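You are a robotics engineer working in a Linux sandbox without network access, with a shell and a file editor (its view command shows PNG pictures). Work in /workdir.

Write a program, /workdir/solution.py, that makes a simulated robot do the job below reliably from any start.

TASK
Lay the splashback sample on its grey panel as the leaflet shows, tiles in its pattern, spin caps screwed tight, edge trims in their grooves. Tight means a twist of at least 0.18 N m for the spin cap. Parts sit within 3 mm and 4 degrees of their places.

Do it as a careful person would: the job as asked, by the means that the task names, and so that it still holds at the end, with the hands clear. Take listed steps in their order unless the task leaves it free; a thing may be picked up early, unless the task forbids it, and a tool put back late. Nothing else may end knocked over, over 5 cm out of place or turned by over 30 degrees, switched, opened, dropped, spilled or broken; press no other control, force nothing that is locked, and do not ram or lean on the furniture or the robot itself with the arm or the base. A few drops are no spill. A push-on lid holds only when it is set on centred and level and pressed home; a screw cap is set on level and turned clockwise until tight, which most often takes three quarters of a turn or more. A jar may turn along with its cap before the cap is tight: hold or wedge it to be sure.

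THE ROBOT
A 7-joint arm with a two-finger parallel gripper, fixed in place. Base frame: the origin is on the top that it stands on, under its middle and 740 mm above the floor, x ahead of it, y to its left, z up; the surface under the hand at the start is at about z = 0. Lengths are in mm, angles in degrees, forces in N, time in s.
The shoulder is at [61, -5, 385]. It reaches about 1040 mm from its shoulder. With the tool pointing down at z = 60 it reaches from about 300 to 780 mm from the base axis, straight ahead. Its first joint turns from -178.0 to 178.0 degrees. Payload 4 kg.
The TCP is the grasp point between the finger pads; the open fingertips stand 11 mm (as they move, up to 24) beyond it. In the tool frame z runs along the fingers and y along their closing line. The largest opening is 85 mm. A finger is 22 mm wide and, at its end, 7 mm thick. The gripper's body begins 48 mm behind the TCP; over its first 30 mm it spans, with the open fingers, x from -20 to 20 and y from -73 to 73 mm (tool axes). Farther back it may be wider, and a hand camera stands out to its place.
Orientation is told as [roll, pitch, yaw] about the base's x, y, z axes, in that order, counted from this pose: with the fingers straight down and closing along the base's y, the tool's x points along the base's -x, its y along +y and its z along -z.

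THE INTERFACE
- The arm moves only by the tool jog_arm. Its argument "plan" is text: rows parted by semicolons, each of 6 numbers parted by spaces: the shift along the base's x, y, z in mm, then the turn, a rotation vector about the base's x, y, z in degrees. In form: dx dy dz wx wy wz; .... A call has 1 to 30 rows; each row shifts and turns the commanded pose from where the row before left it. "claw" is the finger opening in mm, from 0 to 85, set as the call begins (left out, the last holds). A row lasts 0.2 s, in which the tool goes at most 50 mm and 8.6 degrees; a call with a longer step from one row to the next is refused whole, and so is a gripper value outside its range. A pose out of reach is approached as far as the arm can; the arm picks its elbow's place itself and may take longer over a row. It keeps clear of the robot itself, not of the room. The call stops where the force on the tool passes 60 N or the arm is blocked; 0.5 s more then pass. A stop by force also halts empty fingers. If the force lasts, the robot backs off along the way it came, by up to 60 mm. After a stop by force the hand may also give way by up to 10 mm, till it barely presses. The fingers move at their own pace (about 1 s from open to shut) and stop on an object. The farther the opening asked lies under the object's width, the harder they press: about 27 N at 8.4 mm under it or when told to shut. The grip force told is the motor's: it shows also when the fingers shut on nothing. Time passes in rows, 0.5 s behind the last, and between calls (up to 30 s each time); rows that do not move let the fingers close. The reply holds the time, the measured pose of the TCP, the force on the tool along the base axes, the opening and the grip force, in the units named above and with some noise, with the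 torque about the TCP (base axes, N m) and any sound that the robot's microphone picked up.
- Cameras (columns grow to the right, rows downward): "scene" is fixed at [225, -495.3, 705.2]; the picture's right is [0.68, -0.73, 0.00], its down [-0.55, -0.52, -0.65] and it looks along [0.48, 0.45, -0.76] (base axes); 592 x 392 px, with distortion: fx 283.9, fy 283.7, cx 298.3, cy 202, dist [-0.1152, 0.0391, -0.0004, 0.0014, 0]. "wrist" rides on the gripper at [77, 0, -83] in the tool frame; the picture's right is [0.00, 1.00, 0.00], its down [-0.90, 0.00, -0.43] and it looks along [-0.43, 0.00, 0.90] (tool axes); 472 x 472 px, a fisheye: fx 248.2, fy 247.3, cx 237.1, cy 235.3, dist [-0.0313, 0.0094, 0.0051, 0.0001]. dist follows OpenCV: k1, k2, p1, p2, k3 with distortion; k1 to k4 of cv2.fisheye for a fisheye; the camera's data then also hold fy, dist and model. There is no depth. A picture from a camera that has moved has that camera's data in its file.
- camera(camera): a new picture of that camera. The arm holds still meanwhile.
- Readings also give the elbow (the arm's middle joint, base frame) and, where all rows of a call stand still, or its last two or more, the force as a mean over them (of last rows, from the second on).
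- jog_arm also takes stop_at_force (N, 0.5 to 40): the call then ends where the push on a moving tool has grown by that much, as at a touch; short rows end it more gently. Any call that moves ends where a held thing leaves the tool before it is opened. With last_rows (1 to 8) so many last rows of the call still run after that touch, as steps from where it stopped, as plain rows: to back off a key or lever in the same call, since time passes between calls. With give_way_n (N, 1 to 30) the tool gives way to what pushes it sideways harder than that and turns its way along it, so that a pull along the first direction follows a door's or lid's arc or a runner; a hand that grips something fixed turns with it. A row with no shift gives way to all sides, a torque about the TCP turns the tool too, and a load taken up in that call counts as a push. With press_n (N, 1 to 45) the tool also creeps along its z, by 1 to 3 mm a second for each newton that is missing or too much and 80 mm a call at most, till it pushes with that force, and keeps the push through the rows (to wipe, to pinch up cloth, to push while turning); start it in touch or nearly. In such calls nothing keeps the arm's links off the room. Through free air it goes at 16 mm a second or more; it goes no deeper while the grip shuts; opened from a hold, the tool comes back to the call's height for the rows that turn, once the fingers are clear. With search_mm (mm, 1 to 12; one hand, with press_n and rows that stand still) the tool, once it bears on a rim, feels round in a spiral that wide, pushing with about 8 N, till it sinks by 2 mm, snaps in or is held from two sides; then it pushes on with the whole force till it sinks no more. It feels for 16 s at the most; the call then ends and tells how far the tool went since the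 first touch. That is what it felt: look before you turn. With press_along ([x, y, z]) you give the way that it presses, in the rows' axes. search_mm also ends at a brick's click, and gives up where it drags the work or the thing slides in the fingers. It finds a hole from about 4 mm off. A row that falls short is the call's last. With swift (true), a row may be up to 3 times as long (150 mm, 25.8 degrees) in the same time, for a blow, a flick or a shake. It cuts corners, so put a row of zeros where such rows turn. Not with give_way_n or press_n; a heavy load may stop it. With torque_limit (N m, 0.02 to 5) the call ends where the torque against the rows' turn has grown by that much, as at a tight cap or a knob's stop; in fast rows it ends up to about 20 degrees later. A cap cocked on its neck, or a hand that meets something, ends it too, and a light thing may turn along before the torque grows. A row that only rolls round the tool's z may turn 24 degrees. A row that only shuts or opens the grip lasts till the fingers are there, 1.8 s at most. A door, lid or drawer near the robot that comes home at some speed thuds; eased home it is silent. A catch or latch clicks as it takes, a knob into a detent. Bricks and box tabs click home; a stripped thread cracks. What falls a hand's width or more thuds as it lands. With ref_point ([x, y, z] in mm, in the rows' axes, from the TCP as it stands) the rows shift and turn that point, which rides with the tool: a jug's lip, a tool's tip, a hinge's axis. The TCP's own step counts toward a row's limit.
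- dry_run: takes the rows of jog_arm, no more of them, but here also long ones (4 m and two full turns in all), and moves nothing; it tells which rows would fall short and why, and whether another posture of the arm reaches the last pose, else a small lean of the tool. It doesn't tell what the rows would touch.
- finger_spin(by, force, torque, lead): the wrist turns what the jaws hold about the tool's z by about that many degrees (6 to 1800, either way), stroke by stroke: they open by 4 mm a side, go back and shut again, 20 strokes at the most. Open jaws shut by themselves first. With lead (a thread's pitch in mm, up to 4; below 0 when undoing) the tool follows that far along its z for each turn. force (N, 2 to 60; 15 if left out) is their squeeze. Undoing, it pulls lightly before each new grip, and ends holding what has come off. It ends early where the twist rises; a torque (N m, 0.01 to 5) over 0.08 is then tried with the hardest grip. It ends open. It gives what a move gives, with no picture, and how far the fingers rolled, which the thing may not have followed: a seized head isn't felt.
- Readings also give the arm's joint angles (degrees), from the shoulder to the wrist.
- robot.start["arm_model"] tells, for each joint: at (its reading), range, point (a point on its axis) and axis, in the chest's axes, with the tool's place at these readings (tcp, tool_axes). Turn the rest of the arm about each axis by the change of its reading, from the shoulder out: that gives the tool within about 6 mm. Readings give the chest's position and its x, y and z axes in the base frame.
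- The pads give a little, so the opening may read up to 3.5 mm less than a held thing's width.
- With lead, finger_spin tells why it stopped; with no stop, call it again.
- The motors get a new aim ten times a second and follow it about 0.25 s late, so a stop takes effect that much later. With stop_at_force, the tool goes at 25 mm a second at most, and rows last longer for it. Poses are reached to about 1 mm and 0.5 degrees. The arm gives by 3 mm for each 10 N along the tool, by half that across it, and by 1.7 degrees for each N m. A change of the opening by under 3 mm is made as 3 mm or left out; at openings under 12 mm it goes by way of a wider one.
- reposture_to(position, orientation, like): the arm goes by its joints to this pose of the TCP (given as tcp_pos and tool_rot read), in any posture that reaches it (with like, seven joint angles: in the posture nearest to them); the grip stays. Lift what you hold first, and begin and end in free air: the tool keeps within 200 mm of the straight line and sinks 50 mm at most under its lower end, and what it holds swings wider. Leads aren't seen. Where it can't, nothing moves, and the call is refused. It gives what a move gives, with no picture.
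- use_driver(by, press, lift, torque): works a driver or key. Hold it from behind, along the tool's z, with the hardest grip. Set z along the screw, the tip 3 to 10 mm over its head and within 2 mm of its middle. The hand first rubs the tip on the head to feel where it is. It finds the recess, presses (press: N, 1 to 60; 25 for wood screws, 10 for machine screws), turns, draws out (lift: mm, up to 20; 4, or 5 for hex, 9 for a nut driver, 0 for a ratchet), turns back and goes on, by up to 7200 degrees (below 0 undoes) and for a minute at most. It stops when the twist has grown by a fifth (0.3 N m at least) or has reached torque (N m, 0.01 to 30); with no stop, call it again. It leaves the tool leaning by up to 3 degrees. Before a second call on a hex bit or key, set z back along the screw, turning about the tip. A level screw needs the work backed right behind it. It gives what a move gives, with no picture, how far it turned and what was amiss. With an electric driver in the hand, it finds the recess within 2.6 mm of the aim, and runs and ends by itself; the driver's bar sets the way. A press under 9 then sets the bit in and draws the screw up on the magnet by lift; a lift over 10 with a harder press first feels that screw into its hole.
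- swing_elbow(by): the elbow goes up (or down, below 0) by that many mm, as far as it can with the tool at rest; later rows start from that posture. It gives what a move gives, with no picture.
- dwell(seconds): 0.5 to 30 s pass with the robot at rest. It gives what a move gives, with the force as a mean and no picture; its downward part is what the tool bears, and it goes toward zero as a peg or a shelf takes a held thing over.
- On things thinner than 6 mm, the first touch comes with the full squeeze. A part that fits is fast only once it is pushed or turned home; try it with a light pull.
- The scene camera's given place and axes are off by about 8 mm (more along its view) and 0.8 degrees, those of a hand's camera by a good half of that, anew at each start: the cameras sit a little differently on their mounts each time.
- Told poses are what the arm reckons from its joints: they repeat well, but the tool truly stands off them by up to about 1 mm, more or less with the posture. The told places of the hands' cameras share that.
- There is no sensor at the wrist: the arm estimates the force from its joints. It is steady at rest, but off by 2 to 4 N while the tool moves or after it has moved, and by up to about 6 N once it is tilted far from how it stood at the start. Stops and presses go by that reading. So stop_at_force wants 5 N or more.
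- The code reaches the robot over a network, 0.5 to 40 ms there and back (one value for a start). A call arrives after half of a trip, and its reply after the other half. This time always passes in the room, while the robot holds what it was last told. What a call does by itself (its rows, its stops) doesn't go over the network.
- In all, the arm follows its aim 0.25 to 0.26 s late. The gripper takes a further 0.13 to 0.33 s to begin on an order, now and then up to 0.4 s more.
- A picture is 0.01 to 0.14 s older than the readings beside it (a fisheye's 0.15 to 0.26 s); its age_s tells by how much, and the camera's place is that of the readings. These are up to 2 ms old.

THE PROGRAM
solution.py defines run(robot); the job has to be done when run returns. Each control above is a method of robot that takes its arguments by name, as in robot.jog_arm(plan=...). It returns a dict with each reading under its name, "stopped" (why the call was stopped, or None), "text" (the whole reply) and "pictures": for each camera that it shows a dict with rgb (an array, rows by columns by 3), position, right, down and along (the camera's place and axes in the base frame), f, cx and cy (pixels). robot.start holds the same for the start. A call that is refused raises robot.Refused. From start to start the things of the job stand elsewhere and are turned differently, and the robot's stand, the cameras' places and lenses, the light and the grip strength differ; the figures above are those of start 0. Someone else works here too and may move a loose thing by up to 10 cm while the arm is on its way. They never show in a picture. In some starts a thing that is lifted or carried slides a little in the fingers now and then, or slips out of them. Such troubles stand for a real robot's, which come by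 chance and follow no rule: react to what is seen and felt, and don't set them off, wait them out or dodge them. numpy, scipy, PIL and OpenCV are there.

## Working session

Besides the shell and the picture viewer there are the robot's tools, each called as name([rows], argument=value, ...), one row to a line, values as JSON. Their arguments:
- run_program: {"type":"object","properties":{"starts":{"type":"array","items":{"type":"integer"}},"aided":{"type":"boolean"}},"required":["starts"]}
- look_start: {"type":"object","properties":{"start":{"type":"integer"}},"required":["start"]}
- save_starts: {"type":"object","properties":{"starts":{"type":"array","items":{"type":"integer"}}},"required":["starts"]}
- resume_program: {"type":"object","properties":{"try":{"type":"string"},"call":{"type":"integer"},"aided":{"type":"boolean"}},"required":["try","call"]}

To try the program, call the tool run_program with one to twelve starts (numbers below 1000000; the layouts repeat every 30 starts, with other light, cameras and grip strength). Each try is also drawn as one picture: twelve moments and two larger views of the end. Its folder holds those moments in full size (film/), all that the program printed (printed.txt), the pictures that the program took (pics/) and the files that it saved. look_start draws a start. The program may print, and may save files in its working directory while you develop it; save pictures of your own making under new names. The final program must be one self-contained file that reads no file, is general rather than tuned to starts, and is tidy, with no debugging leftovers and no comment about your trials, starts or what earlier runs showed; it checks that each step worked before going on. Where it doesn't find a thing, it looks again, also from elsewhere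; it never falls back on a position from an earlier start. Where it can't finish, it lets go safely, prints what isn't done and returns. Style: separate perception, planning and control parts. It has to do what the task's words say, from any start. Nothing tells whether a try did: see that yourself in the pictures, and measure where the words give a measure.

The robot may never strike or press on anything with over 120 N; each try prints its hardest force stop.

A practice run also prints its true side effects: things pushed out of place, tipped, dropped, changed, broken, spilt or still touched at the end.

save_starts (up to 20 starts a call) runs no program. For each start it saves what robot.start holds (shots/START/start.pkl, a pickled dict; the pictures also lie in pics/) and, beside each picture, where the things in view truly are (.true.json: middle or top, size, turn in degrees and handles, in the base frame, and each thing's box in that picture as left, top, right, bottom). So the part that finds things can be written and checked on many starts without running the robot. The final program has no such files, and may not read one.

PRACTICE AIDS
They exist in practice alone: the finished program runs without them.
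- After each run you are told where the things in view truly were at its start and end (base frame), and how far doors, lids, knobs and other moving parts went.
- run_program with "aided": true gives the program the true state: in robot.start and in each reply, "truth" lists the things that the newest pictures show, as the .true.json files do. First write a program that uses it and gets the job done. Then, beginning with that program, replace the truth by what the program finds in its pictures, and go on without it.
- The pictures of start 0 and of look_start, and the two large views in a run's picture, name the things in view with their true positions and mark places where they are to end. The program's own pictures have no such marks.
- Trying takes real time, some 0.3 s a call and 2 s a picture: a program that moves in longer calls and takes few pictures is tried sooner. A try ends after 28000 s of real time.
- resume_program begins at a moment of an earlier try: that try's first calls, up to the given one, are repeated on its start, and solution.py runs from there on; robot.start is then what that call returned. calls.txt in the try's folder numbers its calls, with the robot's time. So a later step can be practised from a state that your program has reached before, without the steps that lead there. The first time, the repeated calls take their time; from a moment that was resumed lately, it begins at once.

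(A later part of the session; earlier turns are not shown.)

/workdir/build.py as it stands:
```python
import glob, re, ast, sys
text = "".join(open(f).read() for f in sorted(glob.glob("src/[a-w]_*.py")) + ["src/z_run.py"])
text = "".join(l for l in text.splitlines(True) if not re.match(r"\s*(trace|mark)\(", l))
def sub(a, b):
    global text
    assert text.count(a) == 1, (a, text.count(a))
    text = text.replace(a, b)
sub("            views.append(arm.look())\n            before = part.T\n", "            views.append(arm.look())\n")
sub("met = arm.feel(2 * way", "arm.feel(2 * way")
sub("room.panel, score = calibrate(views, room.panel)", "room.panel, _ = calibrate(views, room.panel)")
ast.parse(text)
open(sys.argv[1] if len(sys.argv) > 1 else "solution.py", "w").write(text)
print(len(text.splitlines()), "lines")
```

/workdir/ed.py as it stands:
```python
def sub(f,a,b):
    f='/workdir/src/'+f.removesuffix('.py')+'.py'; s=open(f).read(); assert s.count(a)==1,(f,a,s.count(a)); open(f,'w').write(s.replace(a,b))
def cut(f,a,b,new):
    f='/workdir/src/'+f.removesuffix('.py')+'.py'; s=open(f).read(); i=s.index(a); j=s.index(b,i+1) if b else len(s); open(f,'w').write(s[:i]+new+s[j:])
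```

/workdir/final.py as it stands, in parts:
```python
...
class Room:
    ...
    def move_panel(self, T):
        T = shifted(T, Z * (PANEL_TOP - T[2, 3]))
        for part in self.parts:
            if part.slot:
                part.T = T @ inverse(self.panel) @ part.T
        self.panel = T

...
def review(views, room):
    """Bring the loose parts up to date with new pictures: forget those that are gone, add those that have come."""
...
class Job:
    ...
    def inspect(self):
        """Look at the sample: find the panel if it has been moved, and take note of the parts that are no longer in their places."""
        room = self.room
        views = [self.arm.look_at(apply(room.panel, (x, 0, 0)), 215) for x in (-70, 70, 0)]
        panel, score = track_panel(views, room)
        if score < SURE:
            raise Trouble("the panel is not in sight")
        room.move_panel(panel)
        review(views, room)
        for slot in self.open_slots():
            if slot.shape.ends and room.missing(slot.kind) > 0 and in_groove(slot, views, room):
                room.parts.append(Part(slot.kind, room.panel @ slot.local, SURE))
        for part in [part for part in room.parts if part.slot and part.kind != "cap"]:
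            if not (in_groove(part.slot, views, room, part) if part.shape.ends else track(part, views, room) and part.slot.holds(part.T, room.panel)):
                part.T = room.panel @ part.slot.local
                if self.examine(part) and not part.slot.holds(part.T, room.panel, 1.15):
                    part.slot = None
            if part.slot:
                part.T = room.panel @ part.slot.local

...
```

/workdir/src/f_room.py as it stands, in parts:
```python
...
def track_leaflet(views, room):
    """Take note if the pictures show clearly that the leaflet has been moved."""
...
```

```bash
cd /workdir && cat > /tmp/e.py <<'E'
from ed import *
sub('r_job','''        room.move_panel(panel)
        review(views, room)
''','''        room.move_panel(panel)
        track_leaflet(views, room)
        review(views, room)
''')
E
PYTHONPATH=.:$PYTHONPATH python3 /tmp/e.py; (timeout 200 python3 a39.py 023 242 245 264 > /tmp/o1 2>&1); cat /tmp/o1; python3 build.py final.py && python3 lint.py final.py && cp final.py solution.py && cp final.py final_026.py && rm -rf src_026 && cp -r src src_026; diff final_024.py final.py
```

```text
242 384 middle centre tile held [-245.  -11.   90.] old 12.6 (1 legs) new 1.3 [109. 109. 112.] 0.0 0.4 s
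242 561 far right tile held [-328.  -12.   90.] old 9.3 (4 legs) new -1.3 [ 98. 119.] 0.1 0.2 s
242 1360 left trim  [ 435. -167.  108.] old 11.8 (3 legs) new -20.9 [109. 109.  97.] 0.2 0.4 s
242 116 legs 3 changed
245 447 far right tile held [-332. -117.   90.] old 10.9 (1 legs) new -53.7 [ 95. 108. 119.] 0.0 0.3 s
245 479 near centre tile held [-333.   -4.   90.] old 10.4 (5 legs) new 1.4 [109. 109. 118.] 0.2 0.5 s
245 553 near right tile held [-250.  -16.   90.] old 12.8 (4 legs) new 7.8 [130. 130. 130. 130. 119.] 0.3 2.9 s
245 619 far left cap  [240. -19.  95.] old 10.6 (5 legs) new 1.3 [ 95. 119. 119.] 0.1 0.2 s
245 1031 long trim  [320.  23.  90.] old 4.4 (4 legs) new -7.5 [114. 139.] 0.1 0.1 s
245 1035 long trim  [279.  46. 140.] old 9.1 (4 legs) new 0.0 [112.  90.] 0.1 0.3 s
245 1082 long trim  [-11. -23. 108.] old 3.1 (1 legs) new -11.3 [104. 108.] 0.0 0.3 s
245 1101 left trim  [315.  41.  98.] old 5.5 (4 legs) new -1.7 [109. 109. 109. 109.  97.] 0.2 0.4 s
245 111 legs 8 changed
264 193 near right post  [303.  -8. 108.] old 4.1 (1 legs) new 0.5 [83. 93.] 0.0 0.1 s
264 231 middle centre tile held [-247.  -11.   90.] old 6.3 (1 legs) new 2.0 [109. 109. 113.] 0.0 0.4 s
264 733 far right cap  [228. -42.  86.] old 11.4 (3 legs) new 0.0 [104.  95. 104.  83.] 0.2 0.7 s
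264 124 legs 3 changed
2435 lines
longest line 165 over 150: 5
2414 print(f"{slot.name if slot else 'last look'}: {trouble}")
2424 print(f"letting go: {trouble}")
2426 print("Not done: " + ", ".join(undone) + "." if undone else "The sample is laid.")
2434 print(f"Giving up: {trouble}.")
708,709c708,709
< LEAFLET_SHEET = Box.span((-218, 218), (0, 310), (-25, 1)).moved(SHEET)
< FURNITURE = [LEAFLET_SHEET, Box.span((-218, 218), (60, 240), (0, 105)), Box.span((-260, 420), (215, 800), (0, 450))]
---
> LEAFLET_STAND = [Box.span((-218, 218), (0, 310), (-25, 1)).moved(SHEET), Box.span((-218, 218), (60, 240), (0, 105))]
> BEHIND_LEAFLET = Box.span((-260, 420), (215, 800), (0, 450))
711c711
< BENCH = Box.span((-565, 620), (-600, 195), (-50, 80))      # these four in the leaflet's frame
---
> BENCH = Box.span((-565, 620), (-600, 195), (-50, 80))      # these three in the bench's frame: that of the leaflet as it is first found
748c748
<         self.panel = self.leaflet = None
---
>         self.panel = self.leaflet = self.bench = None
769a770,772
>     def leaflet_boxes(self):
>         return [] if self.leaflet is None else [box.moved(self.leaflet) for box in LEAFLET_STAND]
> 
771c774
<         return [] if self.leaflet is None else [box.moved(self.leaflet) for box in FURNITURE]
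---
>         return [] if self.bench is None else self.leaflet_boxes() + [BEHIND_LEAFLET.moved(self.bench)]
795c798
<         unknown = [] if self.leaflet is None else [BEHIND_ROBOT.moved(self.leaflet)]
---
>         unknown = [] if self.bench is None else [BEHIND_ROBOT.moved(self.bench)]
954c957
<         keep = ~hidden & (BENCH.moved(room.leaflet).distance(points) < 0) & (unit(eye - points)[:, 2] > 0.55)
---
>         keep = ~hidden & (BENCH.moved(room.bench).distance(points) < 0) & (unit(eye - points)[:, 2] > 0.55)
1084c1087
<     """The pose of a tray or the panel, and the score. If it is not clearly where it was, it is sought a hand's width around."""
---
>     """The pose of a tray, the panel or the leaflet, and the score. If it is not clearly where it was, it is sought a hand's width around."""
1110a1114,1122
> def track_leaflet(views, room):
>     """Take note if the pictures show clearly that the leaflet has been moved."""
>     face = apply(room.leaflet @ SHEET, lattice(range(-200, 201, 20), range(10, 300, 20), [0]))
>     views = [view for view in views if np.mean(view.shows(face)) > 0.15]
>     if views and fit(LEAFLET, room.leaflet, views, SLIDING, (6, 3, 2))[1] < SURE:
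>         T, score = relocate(LEAFLET, room.leaflet, views)
>         room.leaflet = T if score > 0.4 else room.leaflet
> 
> 
1261a1274,1281
>     def _crowding(self, way, body):
>         """By how much the way comes too close to the leaflet. That is light and would be dragged along, so a way must draw off from it at once."""
>         tools = self.kinematics.forward(np.concatenate([np.linspace(a, b, int(np.abs(b - a).max()) + 2) for a, b in zip(way, way[1:])]))[0]
>         boxes = self.room.leaflet_boxes()
>         gaps = np.array([min((box.distance(apply(T, body)).min() for box in boxes), default=99) for T in tools])
>         gone = np.r_[0, np.cumsum(np.linalg.norm(np.diff(tools[:, :3, 3], axis=0), axis=1))]
>         return np.max(np.minimum(30, np.minimum(gaps[0] + 0.3 * gone, gaps[-1] + 0.3 * (gone[-1] - gone))) - gaps)
> 
1295,1299c1315,1325
<         for way in self._ways(a, b, body):
<             if self._clear(way, body):
<                 legs = [(p, q) for p, q in zip(way, way[1:]) if np.abs(q - p).max() > 0.01]
<                 return [stop for p, q in legs for stop in np.linspace(p, q, int(np.abs(q - p)[:6].max() / 70) + 2)[1:]]
<         return None
---
>         best, least = None, np.inf
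>         for rank, way in enumerate(self._ways(a, b, body)):
>             cost = rank / 12 + max(self._crowding(way, body) - 2, 0)
>             if cost < least and self._clear(way, body):
>                 best, least = way, cost
>             if least <= rank / 12:
>                 break
>         if best is None:
>             return None
>         legs = [(p, q) for p, q in zip(best, best[1:]) if np.abs(q - p).max() > 0.01]
>         return [stop for p, q in legs for stop in np.linspace(p, q, int(np.abs(q - p)[:6].max() / 70) + 2)[1:]]
1305c1331,1332
<         for turned, rise, out, lean in itertools.product(range(-150, 181, 30), (0, 50, 110), (0, 70, -70, 150), (0, 20)):
---
>         offsets = {0: 0, 70: 1.4, -70: 1.4, 150: 3, -150: 15, -240: 30}     # outward, with their costs; the last two are for points out of reach
>         for turned, rise, out, lean in itertools.product(range(-150, 181, 30), (0, 50, 110), offsets, (0, 20)):
1310c1337
<             penalty.append(rise / 35 + abs(out) / 50 + lean / 12 + off / 25)
---
>             penalty.append(rise / 35 + offsets[out] + lean / 12 + off / 25)
1591c1618
<         spots = apply(self.room.leaflet, lattice(range(-450, 451, 25), range(-375, -24, 25), [0]))
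---
>         spots = apply(self.room.bench, lattice(range(-450, 451, 25), range(-375, -24, 25), [0]))
1595c1622
<             heading, chosen = flat_pose(0, 0, 0, yaw + yaw_of(self.room.leaflet)), []
---
>             heading, chosen = flat_pose(0, 0, 0, yaw + yaw_of(self.room.bench)), []
1944c1971,1972
<                     room.panel, room.leaflet, room.unexplored, self.slots = panel, leaflet, 64.0, slots_for(pattern)
---
>                     room.leaflet = room.bench = leaflet
>                     room.panel, room.unexplored, self.slots = panel, 64.0, slots_for(pattern)
1957,1959c1985,1987
<         heading = yaw_of(room.leaflet)
<         views = [arm.look_at(apply(room.leaflet, (x, y, 0)), 270, [heading, heading + 180]) for x, y in SURVEY]
<         room.trays = [(shape, find_tray(shape, views, room.leaflet, side)[0]) for shape, side in ((TILE_TRAY, -1), (PARTS_TRAY, 1))]
---
>         heading = yaw_of(room.bench)
>         views = [arm.look_at(apply(room.bench, (x, y, 0)), 270, [heading, heading + 180]) for x, y in SURVEY]
>         room.trays = [(shape, find_tray(shape, views, room.bench, side)[0]) for shape, side in ((TILE_TRAY, -1), (PARTS_TRAY, 1))]
1968a1997,2002
>     def review_around(self, point, height=210.0):
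>         """Bring the tray and the parts round the point up to date."""
>         views = self.look_around(point, height)
>         track_trays(views, self.room, point)
>         review(views, self.room)
> 
1976a2011
>                 track_trays(views, self.room, part.middle)
1994a2030
>         track_leaflet(views, room)
2011c2047
<         stations = sorted(apply(room.leaflet, [(x, y, 0) for x, y in SURVEY + FARTHER]), key=lambda point: np.hypot(*(point - origin[:3, 3])[:2]))
---
>         stations = sorted(apply(room.bench, [(x, y, 0) for x, y in SURVEY + FARTHER]), key=lambda point: np.hypot(*(point - origin[:3, 3])[:2]))
2020c2056
<                 review(self.look_around(point, 250), room)
---
>                 self.review_around(point, 250)
2276c2312,2315
<         """Turn the cap clockwise till it is down on the tiles, and either resists twice in a row or has been turned well past that."""
---
>         """Turn the cap clockwise till it is down on the tiles and resists at once, three strokes in a row, or has been turned well past that.
> 
>         A stop later in a stroke may come from the friction in the arm's joints, so it does not count.
>         """
2289,2290c2328,2329
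<             left, resisted = 360 * (height + 2.5 if last else min(height - 4, 2 * THREAD)) / THREAD, 0
<             while left > 0 and resisted < 2:
---
>             left, resisted = 360 * (height + 2.5 * THREAD if last else min(height - 4, 2 * THREAD)) / THREAD, 0
>             while left > 0 and resisted < 3:
2292c2331
<                 left, resisted = left - turned, resisted + 1 if turned < sweep else 0
---
>                 left, resisted = left - turned, resisted + 1 if turned < 25 else 0
2343,2345c2382
<                 views = self.look_around(point)
<                 track_trays(views, room, point)
<                 review(views, room)
---
>                 self.review_around(point)
```

run_program(starts=[332,354,333,334,335,336,337,338,339,340,341,342], aided=false)

```text
start 332: the program ran to its end; ended at 2436 s after 1399 calls; force stops 0; side effects: none; picture: runs/026_start332/film.png
truly, at the start (base frame, mm): cement backer panel middle [351.0, 144.0, 12.0], turned -45.0 degrees; green splashback tile middle [-62.0, 362.0, 14.0], turned -68.0 degrees; cream splashback tile middle [47.0, 323.0, 14.0], turned 45.0 degrees; blue splashback tile middle [106.0, 264.0, 14.0], turned 45.0 degrees; cream splashback tile middle [127.0, 403.0, 14.0], turned 45.0 degrees; blue splashback tile middle [186.0, 344.0, 14.0], turned 45.0 degrees; green splashback tile middle [69.0, 462.0, 14.0], turned 45.0 degrees; blue splashback tile middle [266.0, 424.0, 14.0], turned 45.0 degrees; green splashback tile middle [149.0, 542.0, 14.0], turned 45.0 degrees; cream splashback tile middle [207.0, 483.0, 14.0], turned 45.0 degrees; spacer post middle [297.0, -196.0, 22.0], turned 44.0 degrees; spacer post middle [489.0, -244.0, 10.0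], turned -106.0 degrees; spacer post middle [555.0, -84.0, 31.0], turned 142.0 degrees; spacer post middle [806.0, 32.0, 10.0], turned -63.0 degrees; short edge trim middle [614.0, -140.0, 23.0], turned 42.0 degrees; short edge trim middle [659.0, -39.0, 23.0], turned 42.0 degrees
truly, at the end (base frame, mm): cement backer panel middle [351.0, 145.0, 12.0], turned -45.0 degrees; green splashback tile middle [240.0, 181.0, 29.0], turned 135.0 degrees; cream splashback tile middle [313.0, 107.0, 29.0], turned -45.0 degrees; blue splashback tile middle [387.0, 33.0, 29.0], turned -45.0 degrees; cream splashback tile middle [278.0, 219.0, 29.0], turned -45.0 degrees; blue splashback tile middle [351.0, 145.0, 29.0], turned -45.0 degrees; green splashback tile middle [389.0, 183.0, 29.0], turned -45.0 degrees; blue splashback tile middle [317.0, 256.0, 29.0], turned -46.0 degrees; green splashback tile middle [426.0, 72.0, 29.0], turned -44.0 degrees; cream splashback tile middle [463.0, 110.0, 29.0], turned -45.0 degrees; spacer post middle [407.0, 127.0, 40.0], turned 136.0 degrees; spacer post middle [296.0, 163.0, 40.0], turned 44.0 degrees; spacer post middle [334.0, 201.0, 40.0], turned -135.0 degrees; spacer post middle [369.0, 89.0, 40.0], turned -45.0 degrees; short edge trim middle [464.0, 31.0, 32.0], turned 45.0 degrees; short edge trim middle [237.0, 257.0, 32.0], turned 45.0 degrees
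The sample is laid.

start 354: the program ran to its end; ended at 2945 s after 1635 calls; force stops 0; side effects: none; picture: runs/026_start354/film.png
truly, at the start (base frame, mm): cement backer panel middle [383.0, 64.0, 12.0], turned -49.0 degrees; green splashback tile middle [17.0, 255.0, 12.0], turned -140.0 degrees; cream splashback tile middle [-8.0, 361.0, 5.0], turned -141.0 degrees; blue splashback tile middle [177.0, 194.0, 14.0], turned 45.0 degrees; cream splashback tile middle [183.0, 333.0, 14.0], turned -129.0 degrees; blue splashback tile middle [257.0, 274.0, 14.0], turned 45.0 degrees; green splashback tile middle [139.0, 391.0, 14.0], turned 45.0 degrees; blue splashback tile middle [337.0, 353.0, 14.0], turned 45.0 degrees; green splashback tile middle [245.0, 516.0, 14.0], turned 47.0 degrees; cream splashback tile middle [278.0, 412.0, 14.0], turned 45.0 degrees; spacer post middle [572.0, -193.0, 31.0], turned -51.0 degrees; spacer post middle [634.0, -142.0, 31.0], turned -51.0 degrees; spacer post middle [635.0, -207.0, 31.0], turned 80.0 degrees; spacer post middle [724.0, -36.0, 31.0], turned 173.0 degrees; short edge trim middle [741.0, -140.0, 15.0], turned 39.0 degrees; short edge trim middle [733.0, -120.0, 23.0], turned 39.0 degrees
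truly, at the end (base frame, mm): cement backer panel middle [383.0, 64.0, 12.0], turned -49.0 degrees; green splashback tile middle [274.0, 107.0, 29.0], turned -49.0 degrees; cream splashback tile middle [342.0, 29.0, 29.0], turned 131.0 degrees; blue splashback tile middle [409.0, -50.0, 29.0], turned -50.0 degrees; cream splashback tile middle [492.0, 20.0, 29.0], turned 131.0 degrees; blue splashback tile middle [357.0, 177.0, 29.0], turned -49.0 degrees; green splashback tile middle [424.0, 99.0, 29.0], turned -49.0 degrees; blue splashback tile middle [383.0, 64.0, 29.0], turned -49.0 degrees; green splashback tile middle [451.0, -14.0, 29.0], turned -49.0 degrees; cream splashback tile middle [316.0, 142.0, 29.0], turned -49.0 degrees; spacer post middle [437.0, 42.0, 40.0], turned -49.0 degrees; spacer post middle [329.0, 86.0, 40.0], turned 41.0 degrees; spacer post middle [370.0, 120.0, 40.0], turned 130.0 degrees; spacer post middle [396.0, 7.0, 40.0], turned 131.0 degrees; short edge trim middle [487.0, -59.0, 32.0], turned -139.0 degrees; short edge trim middle [278.0, 184.0, 32.0], turned 41.0 degrees
near left cap: the cap does not catch on the thread: it is upside down
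near left cap: the cap cannot be put down as it is held
near right cap: the cap cannot be put down as it is held
The sample is laid.

start 333: the program ran to its end; ended at 2834 s after 1541 calls; force stops 0; side effects: none; picture: runs/026_start333/film.png
truly, at the start (base frame, mm): cement backer panel middle [368.0, 194.0, 12.0], turned -88.0 degrees; green splashback tile middle [238.0, 667.0, 13.0], turned 134.0 degrees; cream splashback tile middle [262.0, 545.0, 14.0], turned 0.0 degrees; blue splashback tile middle [213.0, 471.0, 14.0], turned -170.0 degrees; cream splashback tile middle [375.0, 545.0, 14.0], turned 0.0 degrees; blue splashback tile middle [375.0, 462.0, 14.0], turned 0.0 degrees; green splashback tile middle [375.0, 628.0, 14.0], turned 0.0 degrees; blue splashback tile middle [488.0, 462.0, 14.0], turned 0.0 degrees; green splashback tile middle [502.0, 666.0, 13.0], turned -90.0 degrees; cream splashback tile middle [488.0, 545.0, 14.0], turned 0.0 degrees; spacer post middle [129.0, 94.0, 22.0], turned 28.0 degrees; spacer post middle [343.0, -93.0, 31.0], turned 125.0 degrees; spacer post middle [431.0, -71.0, 31.0], turned 25.0 degrees; spacer post middle [457.0, -185.0, 31.0], turned -12.0 degrees; short edge trim middle [309.0, -174.0, 23.0], turned -3.0 degrees; short edge trim middle [411.0, -133.0, 23.0], turned -3.0 degrees
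truly, at the end (base frame, mm): cement backer panel middle [368.0, 195.0, 12.0], turned -88.0 degrees; green splashback tile middle [422.0, 197.0, 29.0], turned -87.0 degrees; cream splashback tile middle [426.0, 93.0, 29.0], turned -88.0 degrees; blue splashback tile middle [418.0, 300.0, 29.0], turned 92.0 degrees; cream splashback tile middle [364.0, 298.0, 29.0], turned -88.0 degrees; blue splashback tile middle [368.0, 194.0, 29.0], turned -88.0 degrees; green splashback tile middle [372.0, 91.0, 29.0], turned -88.0 degrees; blue splashback tile middle [317.0, 90.0, 29.0], turned -89.0 degrees; green splashback tile middle [311.0, 296.0, 29.0], turned -88.0 degrees; cream splashback tile middle [314.0, 193.0, 29.0], turned -88.0 degrees; spacer post middle [343.0, 142.0, 40.0], turned -88.0 degrees; spacer post middle [339.0, 245.0, 40.0], turned -178.0 degrees; spacer post middle [393.0, 247.0, 40.0], turned 92.0 degrees; spacer post middle [397.0, 144.0, 40.0], turned 2.0 degrees; short edge trim middle [373.0, 35.0, 32.0], turned 2.0 degrees; short edge trim middle [362.0, 355.0, 32.0], turned 2.0 degrees
far left post: the part slipped out of the fingers
middle left tile: the part slipped out of the fingers
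The sample is laid.

start 334: the program ran to its end; ended at 5329 s after 3106 calls; force stops 0; side effects: none; picture: runs/026_start334/film.png
truly, at the start (base frame, mm): cement backer panel middle [346.0, 165.0, 12.0], turned -49.0 degrees; green splashback tile middle [8.0, 371.0, 14.0], turned -33.0 degrees; cream splashback tile middle [-19.0, 252.0, 10.0], turned -128.0 degrees; blue splashback tile middle [106.0, 264.0, 14.0], turned 45.0 degrees; cream splashback tile middle [127.0, 403.0, 14.0], turned 45.0 degrees; blue splashback tile middle [186.0, 344.0, 14.0], turned 45.0 degrees; green splashback tile middle [69.0, 462.0, 14.0], turned 45.0 degrees; blue splashback tile middle [266.0, 424.0, 14.0], turned 45.0 degrees; green splashback tile middle [141.0, 590.0, 13.0], turned 71.0 degrees; cream splashback tile middle [207.0, 483.0, 14.0], turned 45.0 degrees; spacer post middle [427.0, -133.0, 31.0], turned -41.0 degrees; spacer post middle [540.0, -88.0, 31.0], turned -43.0 degrees; spacer post middle [682.0, -88.0, 31.0], turned -30.0 degrees; spacer post middle [583.0, -35.0, 31.0], turned -174.0 degrees; short edge trim middle [600.0, -159.0, 23.0], turned 47.0 degrees; short edge trim middle [635.0, -54.0, 23.0], turned 47.0 degrees
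truly, at the end (base frame, mm): cement backer panel middle [347.0, 164.0, 12.0], turned -49.0 degrees; green splashback tile middle [388.0, 199.0, 29.0], turned 131.0 degrees; cream splashback tile middle [306.0, 130.0, 29.0], turned 130.0 degrees; blue splashback tile middle [374.0, 50.0, 29.0], turned -50.0 degrees; cream splashback tile middle [280.0, 243.0, 29.0], turned -50.0 degrees; blue splashback tile middle [347.0, 164.0, 29.0], turned -49.0 degrees; green splashback tile middle [415.0, 86.0, 29.0], turned -49.0 degrees; blue splashback tile middle [320.0, 277.0, 29.0], turned -50.0 degrees; green splashback tile middle [238.0, 208.0, 29.0], turned -50.0 degrees; cream splashback tile middle [455.0, 122.0, 29.0], turned -49.0 degrees; spacer post middle [401.0, 143.0, 40.0], turned 41.0 degrees; spacer post middle [293.0, 186.0, 40.0], turned 41.0 degrees; spacer post middle [360.0, 107.0, 40.0], turned 41.0 degrees; spacer post middle [334.0, 221.0, 40.0], turned -140.0 degrees; short edge trim middle [451.0, 42.0, 32.0], turned -139.0 degrees; short edge trim middle [242.0, 286.0, 32.0], turned -139.0 degrees
near left cap: the cap is no longer where it was
near left cap: the cap cannot be taken as planned
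right trim: the right trim does not go in
right trim: the right trim does not go in
right trim: the right trim does not go in
right trim: the right trim does not go in
right trim: the right trim does not go in
right trim: the right trim does not go in
right trim: the right trim does not go in
right trim: the right trim does not go in
The sample is laid.

start 335: the program ran to its end; ended at 2557 s after 1358 calls; force stops 0; side effects: none; picture: runs/026_start335/film.png
truly, at the start (base frame, mm): cement backer panel middle [368.0, 175.0, 12.0], turned -89.0 degrees; green splashback tile middle [110.0, 576.0, 5.0], turned -59.0 degrees; cream splashback tile middle [271.0, 497.0, 14.0], turned 1.0 degrees; blue splashback tile middle [272.0, 414.0, 14.0], turned 1.0 degrees; cream splashback tile middle [384.0, 498.0, 14.0], turned 1.0 degrees; blue splashback tile middle [385.0, 415.0, 14.0], turned 1.0 degrees; green splashback tile middle [316.0, 591.0, 14.0], turned -78.0 degrees; blue splashback tile middle [498.0, 417.0, 14.0], turned 1.0 degrees; green splashback tile middle [496.0, 583.0, 14.0], turned 1.0 degrees; cream splashback tile middle [497.0, 500.0, 14.0], turned 1.0 degrees; spacer post middle [191.0, 35.0, 22.0], turned -104.0 degrees; spacer post middle [404.0, -219.0, 31.0], turned -149.0 degrees; spacer post middle [353.0, -128.0, 31.0], turned -145.0 degrees; spacer post middle [364.0, -61.0, 31.0], turned -140.0 degrees; short edge trim middle [539.0, -150.0, 12.0], turned 89.0 degrees; short edge trim middle [411.0, -175.0, 23.0], turned 1.0 degrees
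truly, at the end (base frame, mm): cement backer panel middle [368.0, 175.0, 12.0], turned -89.0 degrees; green splashback tile middle [421.0, 176.0, 29.0], turned -89.0 degrees; cream splashback tile middle [366.0, 279.0, 29.0], turned -89.0 degrees; blue splashback tile middle [421.0, 279.0, 29.0], turned -89.0 degrees; cream splashback tile middle [421.0, 72.0, 29.0], turned -91.0 degrees; blue splashback tile middle [368.0, 175.0, 29.0], turned -89.0 degrees; green splashback tile middle [369.0, 71.0, 29.0], turned -89.0 degrees; blue splashback tile middle [315.0, 70.0, 29.0], turned 90.0 degrees; green splashback tile middle [313.0, 278.0, 29.0], turned -90.0 degrees; cream splashback tile middle [314.0, 174.0, 29.0], turned -90.0 degrees; spacer post middle [342.0, 123.0, 40.0], turned -179.0 degrees; spacer post middle [394.0, 227.0, 40.0], turned -89.0 degrees; spacer post middle [341.0, 226.0, 40.0], turned -89.0 degrees; spacer post middle [395.0, 124.0, 40.0], turned -89.0 degrees; short edge trim middle [366.0, 336.0, 32.0], turned -179.0 degrees; short edge trim middle [369.0, 14.0, 32.0], turned 1.0 degrees
far left post: the part slipped out of the fingers
far centre tile: the part slipped out of the fingers
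The sample is laid.

start 336: the program ran to its end; ended at 2388 s after 1345 calls; force stops 0; side effects: none; picture: runs/026_start336/film.png
truly, at the start (base frame, mm): cement backer panel middle [317.0, 165.0, 12.0], turned -89.0 degrees; green splashback tile middle [170.0, 571.0, 10.0], turned -4.0 degrees; cream splashback tile middle [270.0, 500.0, 14.0], turned -1.0 degrees; blue splashback tile middle [250.0, 409.0, 14.0], turned 17.0 degrees; cream splashback tile middle [383.0, 499.0, 14.0], turned -1.0 degrees; blue splashback tile middle [383.0, 416.0, 14.0], turned -1.0 degrees; green splashback tile middle [384.0, 582.0, 14.0], turned -1.0 degrees; blue splashback tile middle [496.0, 415.0, 14.0], turned -1.0 degrees; green splashback tile middle [547.0, 618.0, 13.0], turned -73.0 degrees; cream splashback tile middle [496.0, 498.0, 14.0], turned -1.0 degrees; spacer post middle [251.0, -145.0, 31.0], turned -87.0 degrees; spacer post middle [304.0, -191.0, 31.0], turned 63.0 degrees; spacer post middle [358.0, -115.0, 31.0], turned 70.0 degrees; spacer post middle [523.0, -262.0, 31.0], turned -173.0 degrees; short edge trim middle [544.0, -135.0, 21.0], turned 173.0 degrees; short edge trim middle [423.0, -181.0, 23.0], turned 3.0 degrees
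truly, at the end (base frame, mm): cement backer panel middle [317.0, 166.0, 12.0], turned -89.0 degrees; green splashback tile middle [319.0, 62.0, 29.0], turned -90.0 degrees; cream splashback tile middle [317.0, 269.0, 29.0], turned -89.0 degrees; blue splashback tile middle [318.0, 166.0, 29.0], turned -89.0 degrees; cream splashback tile middle [371.0, 63.0, 29.0], turned -90.0 degrees; blue splashback tile middle [370.0, 270.0, 29.0], turned -90.0 degrees; green splashback tile middle [371.0, 166.0, 29.0], turned -90.0 degrees; blue splashback tile middle [264.0, 62.0, 29.0], turned -89.0 degrees; green splashback tile middle [262.0, 268.0, 29.0], turned -89.0 degrees; cream splashback tile middle [263.0, 165.0, 29.0], turned 90.0 degrees; spacer post middle [291.0, 114.0, 40.0], turned 1.0 degrees; spacer post middle [290.0, 217.0, 40.0], turned -179.0 degrees; spacer post middle [345.0, 114.0, 40.0], turned 91.0 degrees; spacer post middle [344.0, 218.0, 40.0], turned -89.0 degrees; short edge trim middle [317.0, 5.0, 32.0], turned 1.0 degrees; short edge trim middle [314.0, 326.0, 32.0], turned 1.0 degrees
The sample is laid.

start 337: the program ran to its end; ended at 2904 s after 1511 calls; force stops 0; side effects: none; picture: runs/026_start337/film.png
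truly, at the start (base frame, mm): cement backer panel middle [393.0, 44.0, 12.0], turned -44.0 degrees; green splashback tile middle [11.0, 284.0, 14.0], turned -52.0 degrees; cream splashback tile middle [118.0, 252.0, 14.0], turned 45.0 degrees; blue splashback tile middle [161.0, 169.0, 14.0], turned 136.0 degrees; cream splashback tile middle [198.0, 332.0, 14.0], turned 45.0 degrees; blue splashback tile middle [257.0, 274.0, 14.0], turned 45.0 degrees; green splashback tile middle [80.0, 380.0, 13.0], turned 37.0 degrees; blue splashback tile middle [337.0, 353.0, 14.0], turned 45.0 degrees; green splashback tile middle [265.0, 515.0, 13.0], turned -134.0 degrees; cream splashback tile middle [278.0, 412.0, 14.0], turned 45.0 degrees; spacer post middle [372.0, -242.0, 22.0], turned 63.0 degrees; spacer post middle [564.0, -130.0, 31.0], turned -71.0 degrees; spacer post middle [764.0, 26.0, 22.0], turned -122.0 degrees; spacer post middle [631.0, -120.0, 31.0], turned 83.0 degrees; short edge trim middle [666.0, -207.0, 23.0], turned 45.0 degrees; short edge trim middle [683.0, -125.0, 23.0], turned 45.0 degrees
truly, at the end (base frame, mm): cement backer panel middle [393.0, 45.0, 12.0], turned -44.0 degrees; green splashback tile middle [281.0, 77.0, 29.0], turned 137.0 degrees; cream splashback tile middle [356.0, 6.0, 29.0], turned -44.0 degrees; blue splashback tile middle [430.0, -65.0, 29.0], turned -45.0 degrees; cream splashback tile middle [319.0, 117.0, 29.0], turned -44.0 degrees; blue splashback tile middle [393.0, 45.0, 29.0], turned -44.0 degrees; green splashback tile middle [430.0, 83.0, 29.0], turned -44.0 degrees; blue splashback tile middle [355.0, 154.0, 29.0], turned -43.0 degrees; green splashback tile middle [468.0, -26.0, 29.0],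 turned 136.0 degrees; cream splashback tile middle [506.0, 13.0, 29.0], turned -44.0 degrees; spacer post middle [449.0, 29.0, 40.0], turned 136.0 degrees; spacer post middle [337.0, 61.0, 40.0], turned 47.0 degrees; spacer post middle [412.0, -10.0, 40.0], turned -44.0 degrees; spacer post middle [374.0, 100.0, 40.0], turned 135.0 degrees; short edge trim middle [508.0, -67.0, 32.0], turned 46.0 degrees; short edge trim middle [277.0, 155.0, 32.0], turned -134.0 degrees
far left tile: the part slipped out of the fingers
long trim: the fingers did not shut on the long trim
The sample is laid.

start 338: the program ran to its end; ended at 2709 s after 1519 calls; force stops 0; side effects: none; picture: runs/026_start338/film.png
truly, at the start (base frame, mm): cement backer panel middle [301.0, -55.0, 12.0], turned -132.0 degrees; green splashback tile middle [548.0, 309.0, 14.0], turned -13.0 degrees; cream splashback tile middle [386.0, 263.0, 5.0], turned 18.0 degrees; blue splashback tile middle [441.0, 142.0, 14.0], turned -45.0 degrees; cream splashback tile middle [547.0, 161.0, 14.0], turned -51.0 degrees; blue splashback tile middle [521.0, 62.0, 14.0], turned -45.0 degrees; green splashback tile middle [629.0, 215.0, 14.0], turned 156.0 degrees; blue splashback tile middle [601.0, -18.0, 14.0], turned -45.0 degrees; green splashback tile middle [718.0, 99.0, 14.0], turned -45.0 degrees; cream splashback tile middle [660.0, 41.0, 14.0], turned -45.0 degrees; spacer post middle [125.0, -162.0, 10.0], turned -67.0 degrees; spacer post middle [158.0, -360.0, 31.0], turned -8.0 degrees; spacer post middle [239.0, -426.0, 31.0], turned 128.0 degrees; spacer post middle [217.0, -312.0, 31.0], turned 113.0 degrees; short edge trim middle [34.0, -359.0, 23.0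], turned -45.0 degrees; short edge trim middle [137.0, -397.0, 23.0], turned -45.0 degrees
truly, at the end (base frame, mm): cement backer panel middle [302.0, -56.0, 12.0], turned -132.0 degrees; green splashback tile middle [343.0, -91.0, 29.0], turned -131.0 degrees; cream splashback tile middle [273.0, -169.0, 29.0], turned -132.0 degrees; blue splashback tile middle [302.0, -56.0, 29.0], turned -131.0 degrees; cream splashback tile middle [371.0, 22.0, 29.0], turned -132.0 degrees; blue splashback tile middle [411.0, -14.0, 29.0], turned -132.0 degrees; green splashback tile middle [234.0, -133.0, 29.0], turned 48.0 degrees; blue splashback tile middle [193.0, -97.0, 29.0], turned -131.0 degrees; green splashback tile middle [331.0, 58.0, 29.0], turned -131.0 degrees; cream splashback tile middle [262.0, -20.0, 29.0], turned -131.0 degrees; spacer post middle [248.0, -77.0, 40.0], turned 138.0 degrees; spacer post middle [316.0, 1.0, 40.0], turned 49.0 degrees; spacer post middle [288.0, -112.0, 40.0], turned 48.0 degrees; spacer post middle [357.0, -35.0, 40.0], turned 138.0 degrees; short edge trim middle [194.0, -175.0, 32.0], turned -42.0 degrees; short edge trim middle [408.0, 65.0, 32.0], turned -42.0 degrees
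far left post: the part slipped out of the fingers
far left tile: the part slipped out of the fingers
The sample is laid.

start 339: the program ran to its end; ended at 2471 s after 1218 calls; force stops 0; side effects: none; picture: runs/026_start339/film.png
truly, at the start (base frame, mm): cement backer panel middle [376.0, 40.0, 12.0], turned -34.0 degrees; green splashback tile middle [-26.0, 334.0, 10.0], turned -54.0 degrees; cream splashback tile middle [118.0, 252.0, 14.0], turned 45.0 degrees; blue splashback tile middle [177.0, 194.0, 14.0], turned 45.0 degrees; cream splashback tile middle [198.0, 332.0, 14.0], turned 45.0 degrees; blue splashback tile middle [257.0, 274.0, 14.0], turned 45.0 degrees; green splashback tile middle [99.0, 380.0, 14.0], turned -165.0 degrees; blue splashback tile middle [337.0, 353.0, 14.0], turned 45.0 degrees; green splashback tile middle [201.0, 486.0, 14.0], turned -49.0 degrees; cream splashback tile middle [278.0, 412.0, 14.0], turned 45.0 degrees; spacer post middle [540.0, -170.0, 31.0], turned 12.0 degrees; spacer post middle [671.0, -87.0, 31.0], turned -127.0 degrees; spacer post middle [620.0, -188.0, 31.0], turned 35.0 degrees; spacer post middle [735.0, 60.0, 25.0], turned -122.0 degrees; short edge trim middle [666.0, -207.0, 23.0], turned 45.0 degrees; short edge trim middle [704.0, -103.0, 23.0], turned 45.0 degrees
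truly, at the end (base frame, mm): cement backer panel middle [376.0, 40.0, 12.0], turned -34.0 degrees; green splashback tile middle [-26.0, 334.0, 10.0], turned -54.0 degrees; cream splashback tile middle [118.0, 252.0, 14.0], turned 45.0 degrees; blue splashback tile middle [177.0, 194.0, 14.0], turned 45.0 degrees; cream splashback tile middle [198.0, 332.0, 14.0], turned 45.0 degrees; blue splashback tile middle [257.0, 274.0, 14.0], turned 45.0 degrees; green splashback tile middle [99.0, 380.0, 14.0], turned -165.0 degrees; blue splashback tile middle [337.0, 353.0, 14.0], turned 45.0 degrees; green splashback tile middle [201.0, 486.0, 14.0], turned -49.0 degrees; cream splashback tile middle [278.0, 412.0, 14.0], turned 45.0 degrees; spacer post middle [434.0, 33.0, 40.0], turned 56.0 degrees; spacer post middle [348.0, 90.0, 40.0], turned -124.0 degrees; spacer post middle [318.0, 46.0, 40.0], turned 146.0 degrees; short edge trim middle [666.0, -207.0, 23.0], turned 45.0 degrees; short edge trim middle [704.0, -103.0, 23.0], turned 45.0 degrees; long edge trim middle [821.0, -195.0, 12.0], turned 57.0 degrees
near right post: the fingers did not shut on the post
near right post: the post is no longer where it was
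near right post: no post was found that can be taken
near right post: the post is no longer where it was
near right post: no post was found that can be taken
near right post: the post is no longer where it was
near right post: no post was found that can be taken
near right post: the post is no longer where it was
near right post: the post is no longer where it was
near right post: the post is no longer where it was
near right post: the post is no longer where it was
near right post: the post is no longer where it was
near right post: the post is no longer where it was
Giving up: too many tries.
Not done: near right post, middle centre tile, middle left tile, middle right tile, far centre tile, far left tile, far right tile, near centre tile, near left tile, near right tile, far left cap, far right cap, near left cap, near right cap, long trim, left trim, right trim.

start 340: the program ran to its end; ended at 3025 s after 1591 calls; force stops 0; side effects: none; picture: runs/026_start340/film.png
truly, at the start (base frame, mm): cement backer panel middle [351.0, 170.0, 12.0], turned -44.0 degrees; green splashback tile middle [-77.0, 424.0, 10.0], turned -1.0 degrees; cream splashback tile middle [52.0, 332.0, 14.0], turned 44.0 degrees; blue splashback tile middle [110.0, 272.0, 14.0], turned 44.0 degrees; cream splashback tile middle [133.0, 411.0, 14.0], turned 44.0 degrees; blue splashback tile middle [191.0, 351.0, 14.0], turned 44.0 degrees; green splashback tile middle [75.0, 470.0, 14.0], turned 44.0 degrees; blue splashback tile middle [272.0, 430.0, 14.0], turned 44.0 degrees; green splashback tile middle [170.0, 584.0, 14.0], turned -9.0 degrees; cream splashback tile middle [213.0, 490.0, 14.0], turned 44.0 degrees; spacer post middle [464.0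, -84.0, 31.0], turned -139.0 degrees; spacer post middle [489.0, -48.0, 31.0], turned 59.0 degrees; spacer post middle [733.0, -49.0, 31.0], turned -65.0 degrees; spacer post middle [641.0, -15.0, 31.0], turned 119.0 degrees; short edge trim middle [615.0, -151.0, 23.0], turned 40.0 degrees; short edge trim middle [663.0, -52.0, 23.0], turned 40.0 degrees
truly, at the end (base frame, mm): cement backer panel middle [352.0, 171.0, 12.0], turned -44.0 degrees; green splashback tile middle [241.0, 204.0, 29.0], turned -44.0 degrees; cream splashback tile middle [314.0, 132.0, 29.0], turned -45.0 degrees; blue splashback tile middle [316.0, 281.0, 29.0], turned -44.0 degrees; cream splashback tile middle [278.0, 244.0, 29.0], turned -44.0 degrees; blue splashback tile middle [352.0, 170.0, 29.0], turned -44.0 degrees; green splashback tile middle [390.0, 210.0, 29.0], turned -45.0 degrees; blue splashback tile middle [389.0, 60.0, 29.0], turned -45.0 degrees; green splashback tile middle [427.0, 98.0, 29.0], turned -44.0 degrees; cream splashback tile middle [464.0, 137.0, 29.0], turned -45.0 degrees; spacer post middle [408.0, 154.0, 40.0], turned -134.0 degrees; spacer post middle [334.0, 226.0, 40.0], turned 136.0 degrees; spacer post middle [371.0, 115.0, 40.0], turned -44.0 degrees; spacer post middle [296.0, 188.0, 40.0], turned 135.0 degrees; short edge trim middle [236.0, 282.0, 32.0], turned 46.0 degrees; short edge trim middle [467.0, 59.0, 32.0], turned 46.0 degrees
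near right post: the fingers did not shut on the post
near right cap: the cap does not catch on the thread: it is upside down
The sample is laid.

start 341: the program ran to its end; ended at 3050 s after 1589 calls; force stops 0; side effects: none; picture: runs/026_start341/film.png
truly, at the start (base frame, mm): cement backer panel middle [342.0, 109.0, 12.0], turned -91.0 degrees; green splashback tile middle [236.0, 558.0, 14.0], turned -50.0 degrees; cream splashback tile middle [268.0, 452.0, 14.0], turned 3.0 degrees; blue splashback tile middle [272.0, 369.0, 14.0], turned 3.0 degrees; cream splashback tile middle [381.0, 457.0, 14.0], turned 3.0 degrees; blue splashback tile middle [385.0, 374.0, 14.0], turned 3.0 degrees; green splashback tile middle [377.0, 540.0, 14.0], turned 3.0 degrees; blue splashback tile middle [498.0, 380.0, 14.0], turned 3.0 degrees; green splashback tile middle [490.0, 546.0, 14.0], turned 3.0 degrees; cream splashback tile middle [494.0, 463.0, 14.0], turned 3.0 degrees; spacer post middle [265.0, -190.0, 31.0], turned 22.0 degrees; spacer post middle [258.0, -242.0, 31.0], turned 171.0 degrees; spacer post middle [318.0, -197.0, 31.0], turned 159.0 degrees; spacer post middle [476.0, -162.0, 31.0], turned -121.0 degrees; short edge trim middle [375.0, -294.0, 21.0], turned -179.0 degrees; short edge trim middle [442.0, -232.0, 23.0], turned -3.0 degrees
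truly, at the end (base frame, mm): cement backer panel middle [343.0, 109.0, 12.0], turned -91.0 degrees; green splashback tile middle [341.0, 5.0, 29.0], turned 89.0 degrees; cream splashback tile middle [345.0, 214.0, 29.0], turned -91.0 degrees; blue splashback tile middle [343.0, 110.0, 29.0], turned -91.0 degrees; cream splashback tile middle [395.0, 5.0, 29.0], turned -91.0 degrees; blue splashback tile middle [399.0, 212.0, 29.0], turned -91.0 degrees; green splashback tile middle [397.0, 108.0, 29.0], turned -90.0 degrees; blue splashback tile middle [288.0, 7.0, 29.0], turned -89.0 degrees; green splashback tile middle [291.0, 213.0, 29.0], turned -91.0 degrees; cream splashback tile middle [289.0, 110.0, 29.0], turned 89.0 degrees; spacer post middle [315.0, 58.0, 40.0], turned 89.0 degrees; spacer post middle [317.0, 162.0, 40.0], turned -90.0 degrees; spacer post middle [369.0, 57.0, 40.0], turned 179.0 degrees; spacer post middle [370.0, 161.0, 40.0], turned -91.0 degrees; short edge trim middle [340.0, -51.0, 32.0], turned -1.0 degrees; short edge trim middle [345.0, 270.0, 32.0], turned -1.0 degrees
far left post: the post is no longer where it was
near centre tile: the part slipped out of the fingers
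long trim: the long trim is no longer where it was
The sample is laid.

start 342: the program ran to its end; ended at 2823 s after 1595 calls; force stops 0; side effects: none; picture: runs/026_start342/film.png
truly, at the start (base frame, mm): cement backer panel middle [314.0, 72.0, 12.0], turned -92.0 degrees; green splashback tile middle [250.0, 560.0, 10.0], turned 125.0 degrees; cream splashback tile middle [257.0, 399.0, 14.0], turned 2.0 degrees; blue splashback tile middle [259.0, 316.0, 14.0], turned 2.0 degrees; cream splashback tile middle [370.0, 403.0, 14.0], turned 2.0 degrees; blue splashback tile middle [372.0, 320.0, 14.0], turned 2.0 degrees; green splashback tile middle [367.0, 486.0, 14.0], turned 2.0 degrees; blue splashback tile middle [485.0, 323.0, 14.0], turned 2.0 degrees; green splashback tile middle [493.0, 513.0, 14.0], turned -158.0 degrees; cream splashback tile middle [483.0, 406.0, 14.0], turned 2.0 degrees; spacer post middle [263.0, -232.0, 31.0], turned -90.0 degrees; spacer post middle [476.0, -187.0, 31.0], turned -63.0 degrees; spacer post middle [394.0, -127.0, 21.0], turned 0.0 degrees; spacer post middle [487.0, -331.0, 31.0], turned 161.0 degrees; short edge trim middle [333.0, -324.0, 23.0], turned 0.0 degrees; short edge trim middle [577.0, -278.0, 6.0], turned -93.0 degrees
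truly, at the end (base frame, mm): cement backer panel middle [315.0, 72.0, 12.0], turned -92.0 degrees; green splashback tile middle [368.0, 70.0, 29.0], turned 88.0 degrees; cream splashback tile middle [319.0, 175.0, 29.0], turned -93.0 degrees; blue splashback tile middle [373.0, 174.0, 29.0], turned -92.0 degrees; cream splashback tile middle [363.0, -34.0, 29.0], turned -93.0 degrees; blue splashback tile middle [315.0, 72.0, 29.0], turned 88.0 degrees; green splashback tile middle [311.0, -32.0, 29.0], turned 88.0 degrees; blue splashback tile middle [257.0, -30.0, 29.0], turned -91.0 degrees; green splashback tile middle [264.0, 178.0, 29.0], turned -92.0 degrees; cream splashback tile middle [262.0, 74.0, 29.0], turned -92.0 degrees; spacer post middle [340.0, 19.0, 40.0], turned -3.0 degrees; spacer post middle [343.0, 122.0, 40.0], turned -2.0 degrees; spacer post middle [287.0, 21.0, 40.0], turned 88.0 degrees; spacer post middle [290.0, 125.0, 40.0], turned 88.0 degrees; short edge trim middle [319.0, 232.0, 32.0], turned 178.0 degrees; short edge trim middle [308.0, -89.0, 32.0], turned -2.0 degrees
left trim: the left trim does not go in
The sample is laid.
```

```bash
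cd /workdir; cat v24.py; cat > /tmp/f.py <<'E'
import cv2,glob,numpy as np
ims=[]
for s in (332,354,333,334,335,336,337,338,339,340,341,342):
    fs=sorted(glob.glob(f'runs/026_start{s}/film/*')); a,b=cv2.imread(fs[0]),cv2.imread(fs[-1])
    im=cv2.addWeighted(a,0.5,b,0.5,0); cv2.putText(im,str(s),(20,30),0,1,(0,255,255),2); ims.append(cv2.resize(im,(592,392)))
cv2.imwrite('v/f2.png',np.vstack([np.hstack(ims[i:i+3]) for i in range(0,12,3)]))
E
python3 /tmp/f.py
```

```text
from dev import *
import os,re
run=sys.argv[1]; P=eval(sys.argv[2]); ims=[]
for s,(x,y,yaw) in P.items():
    d=f'runs/{run}_start{s}/pics/'; fs=sorted((f[:-4] for f in os.listdir(d) if f.endswith('wrist.png')),key=lambda f:int(f.split('_')[0]))
    V=[fview(d+f) for f in fs[-3:]]
    im=bright(mosaic(V,flat_pose(x,y,33,yaw),(-195,195),(-115,115),0.62),0.8)
    cv2.putText(im,str(s),(4,18),0,0.6,(255,255,0),2); ims.append(im)
while len(ims)%2: ims.append(ims[0]*0)
for k in range(0,len(ims),6):
    g=ims[k:k+6]; save(f'v/end{run}_{k//6}.png',np.vstack([np.hstack(g[i:i+2]) for i in range(0,len(g),2)]))
```

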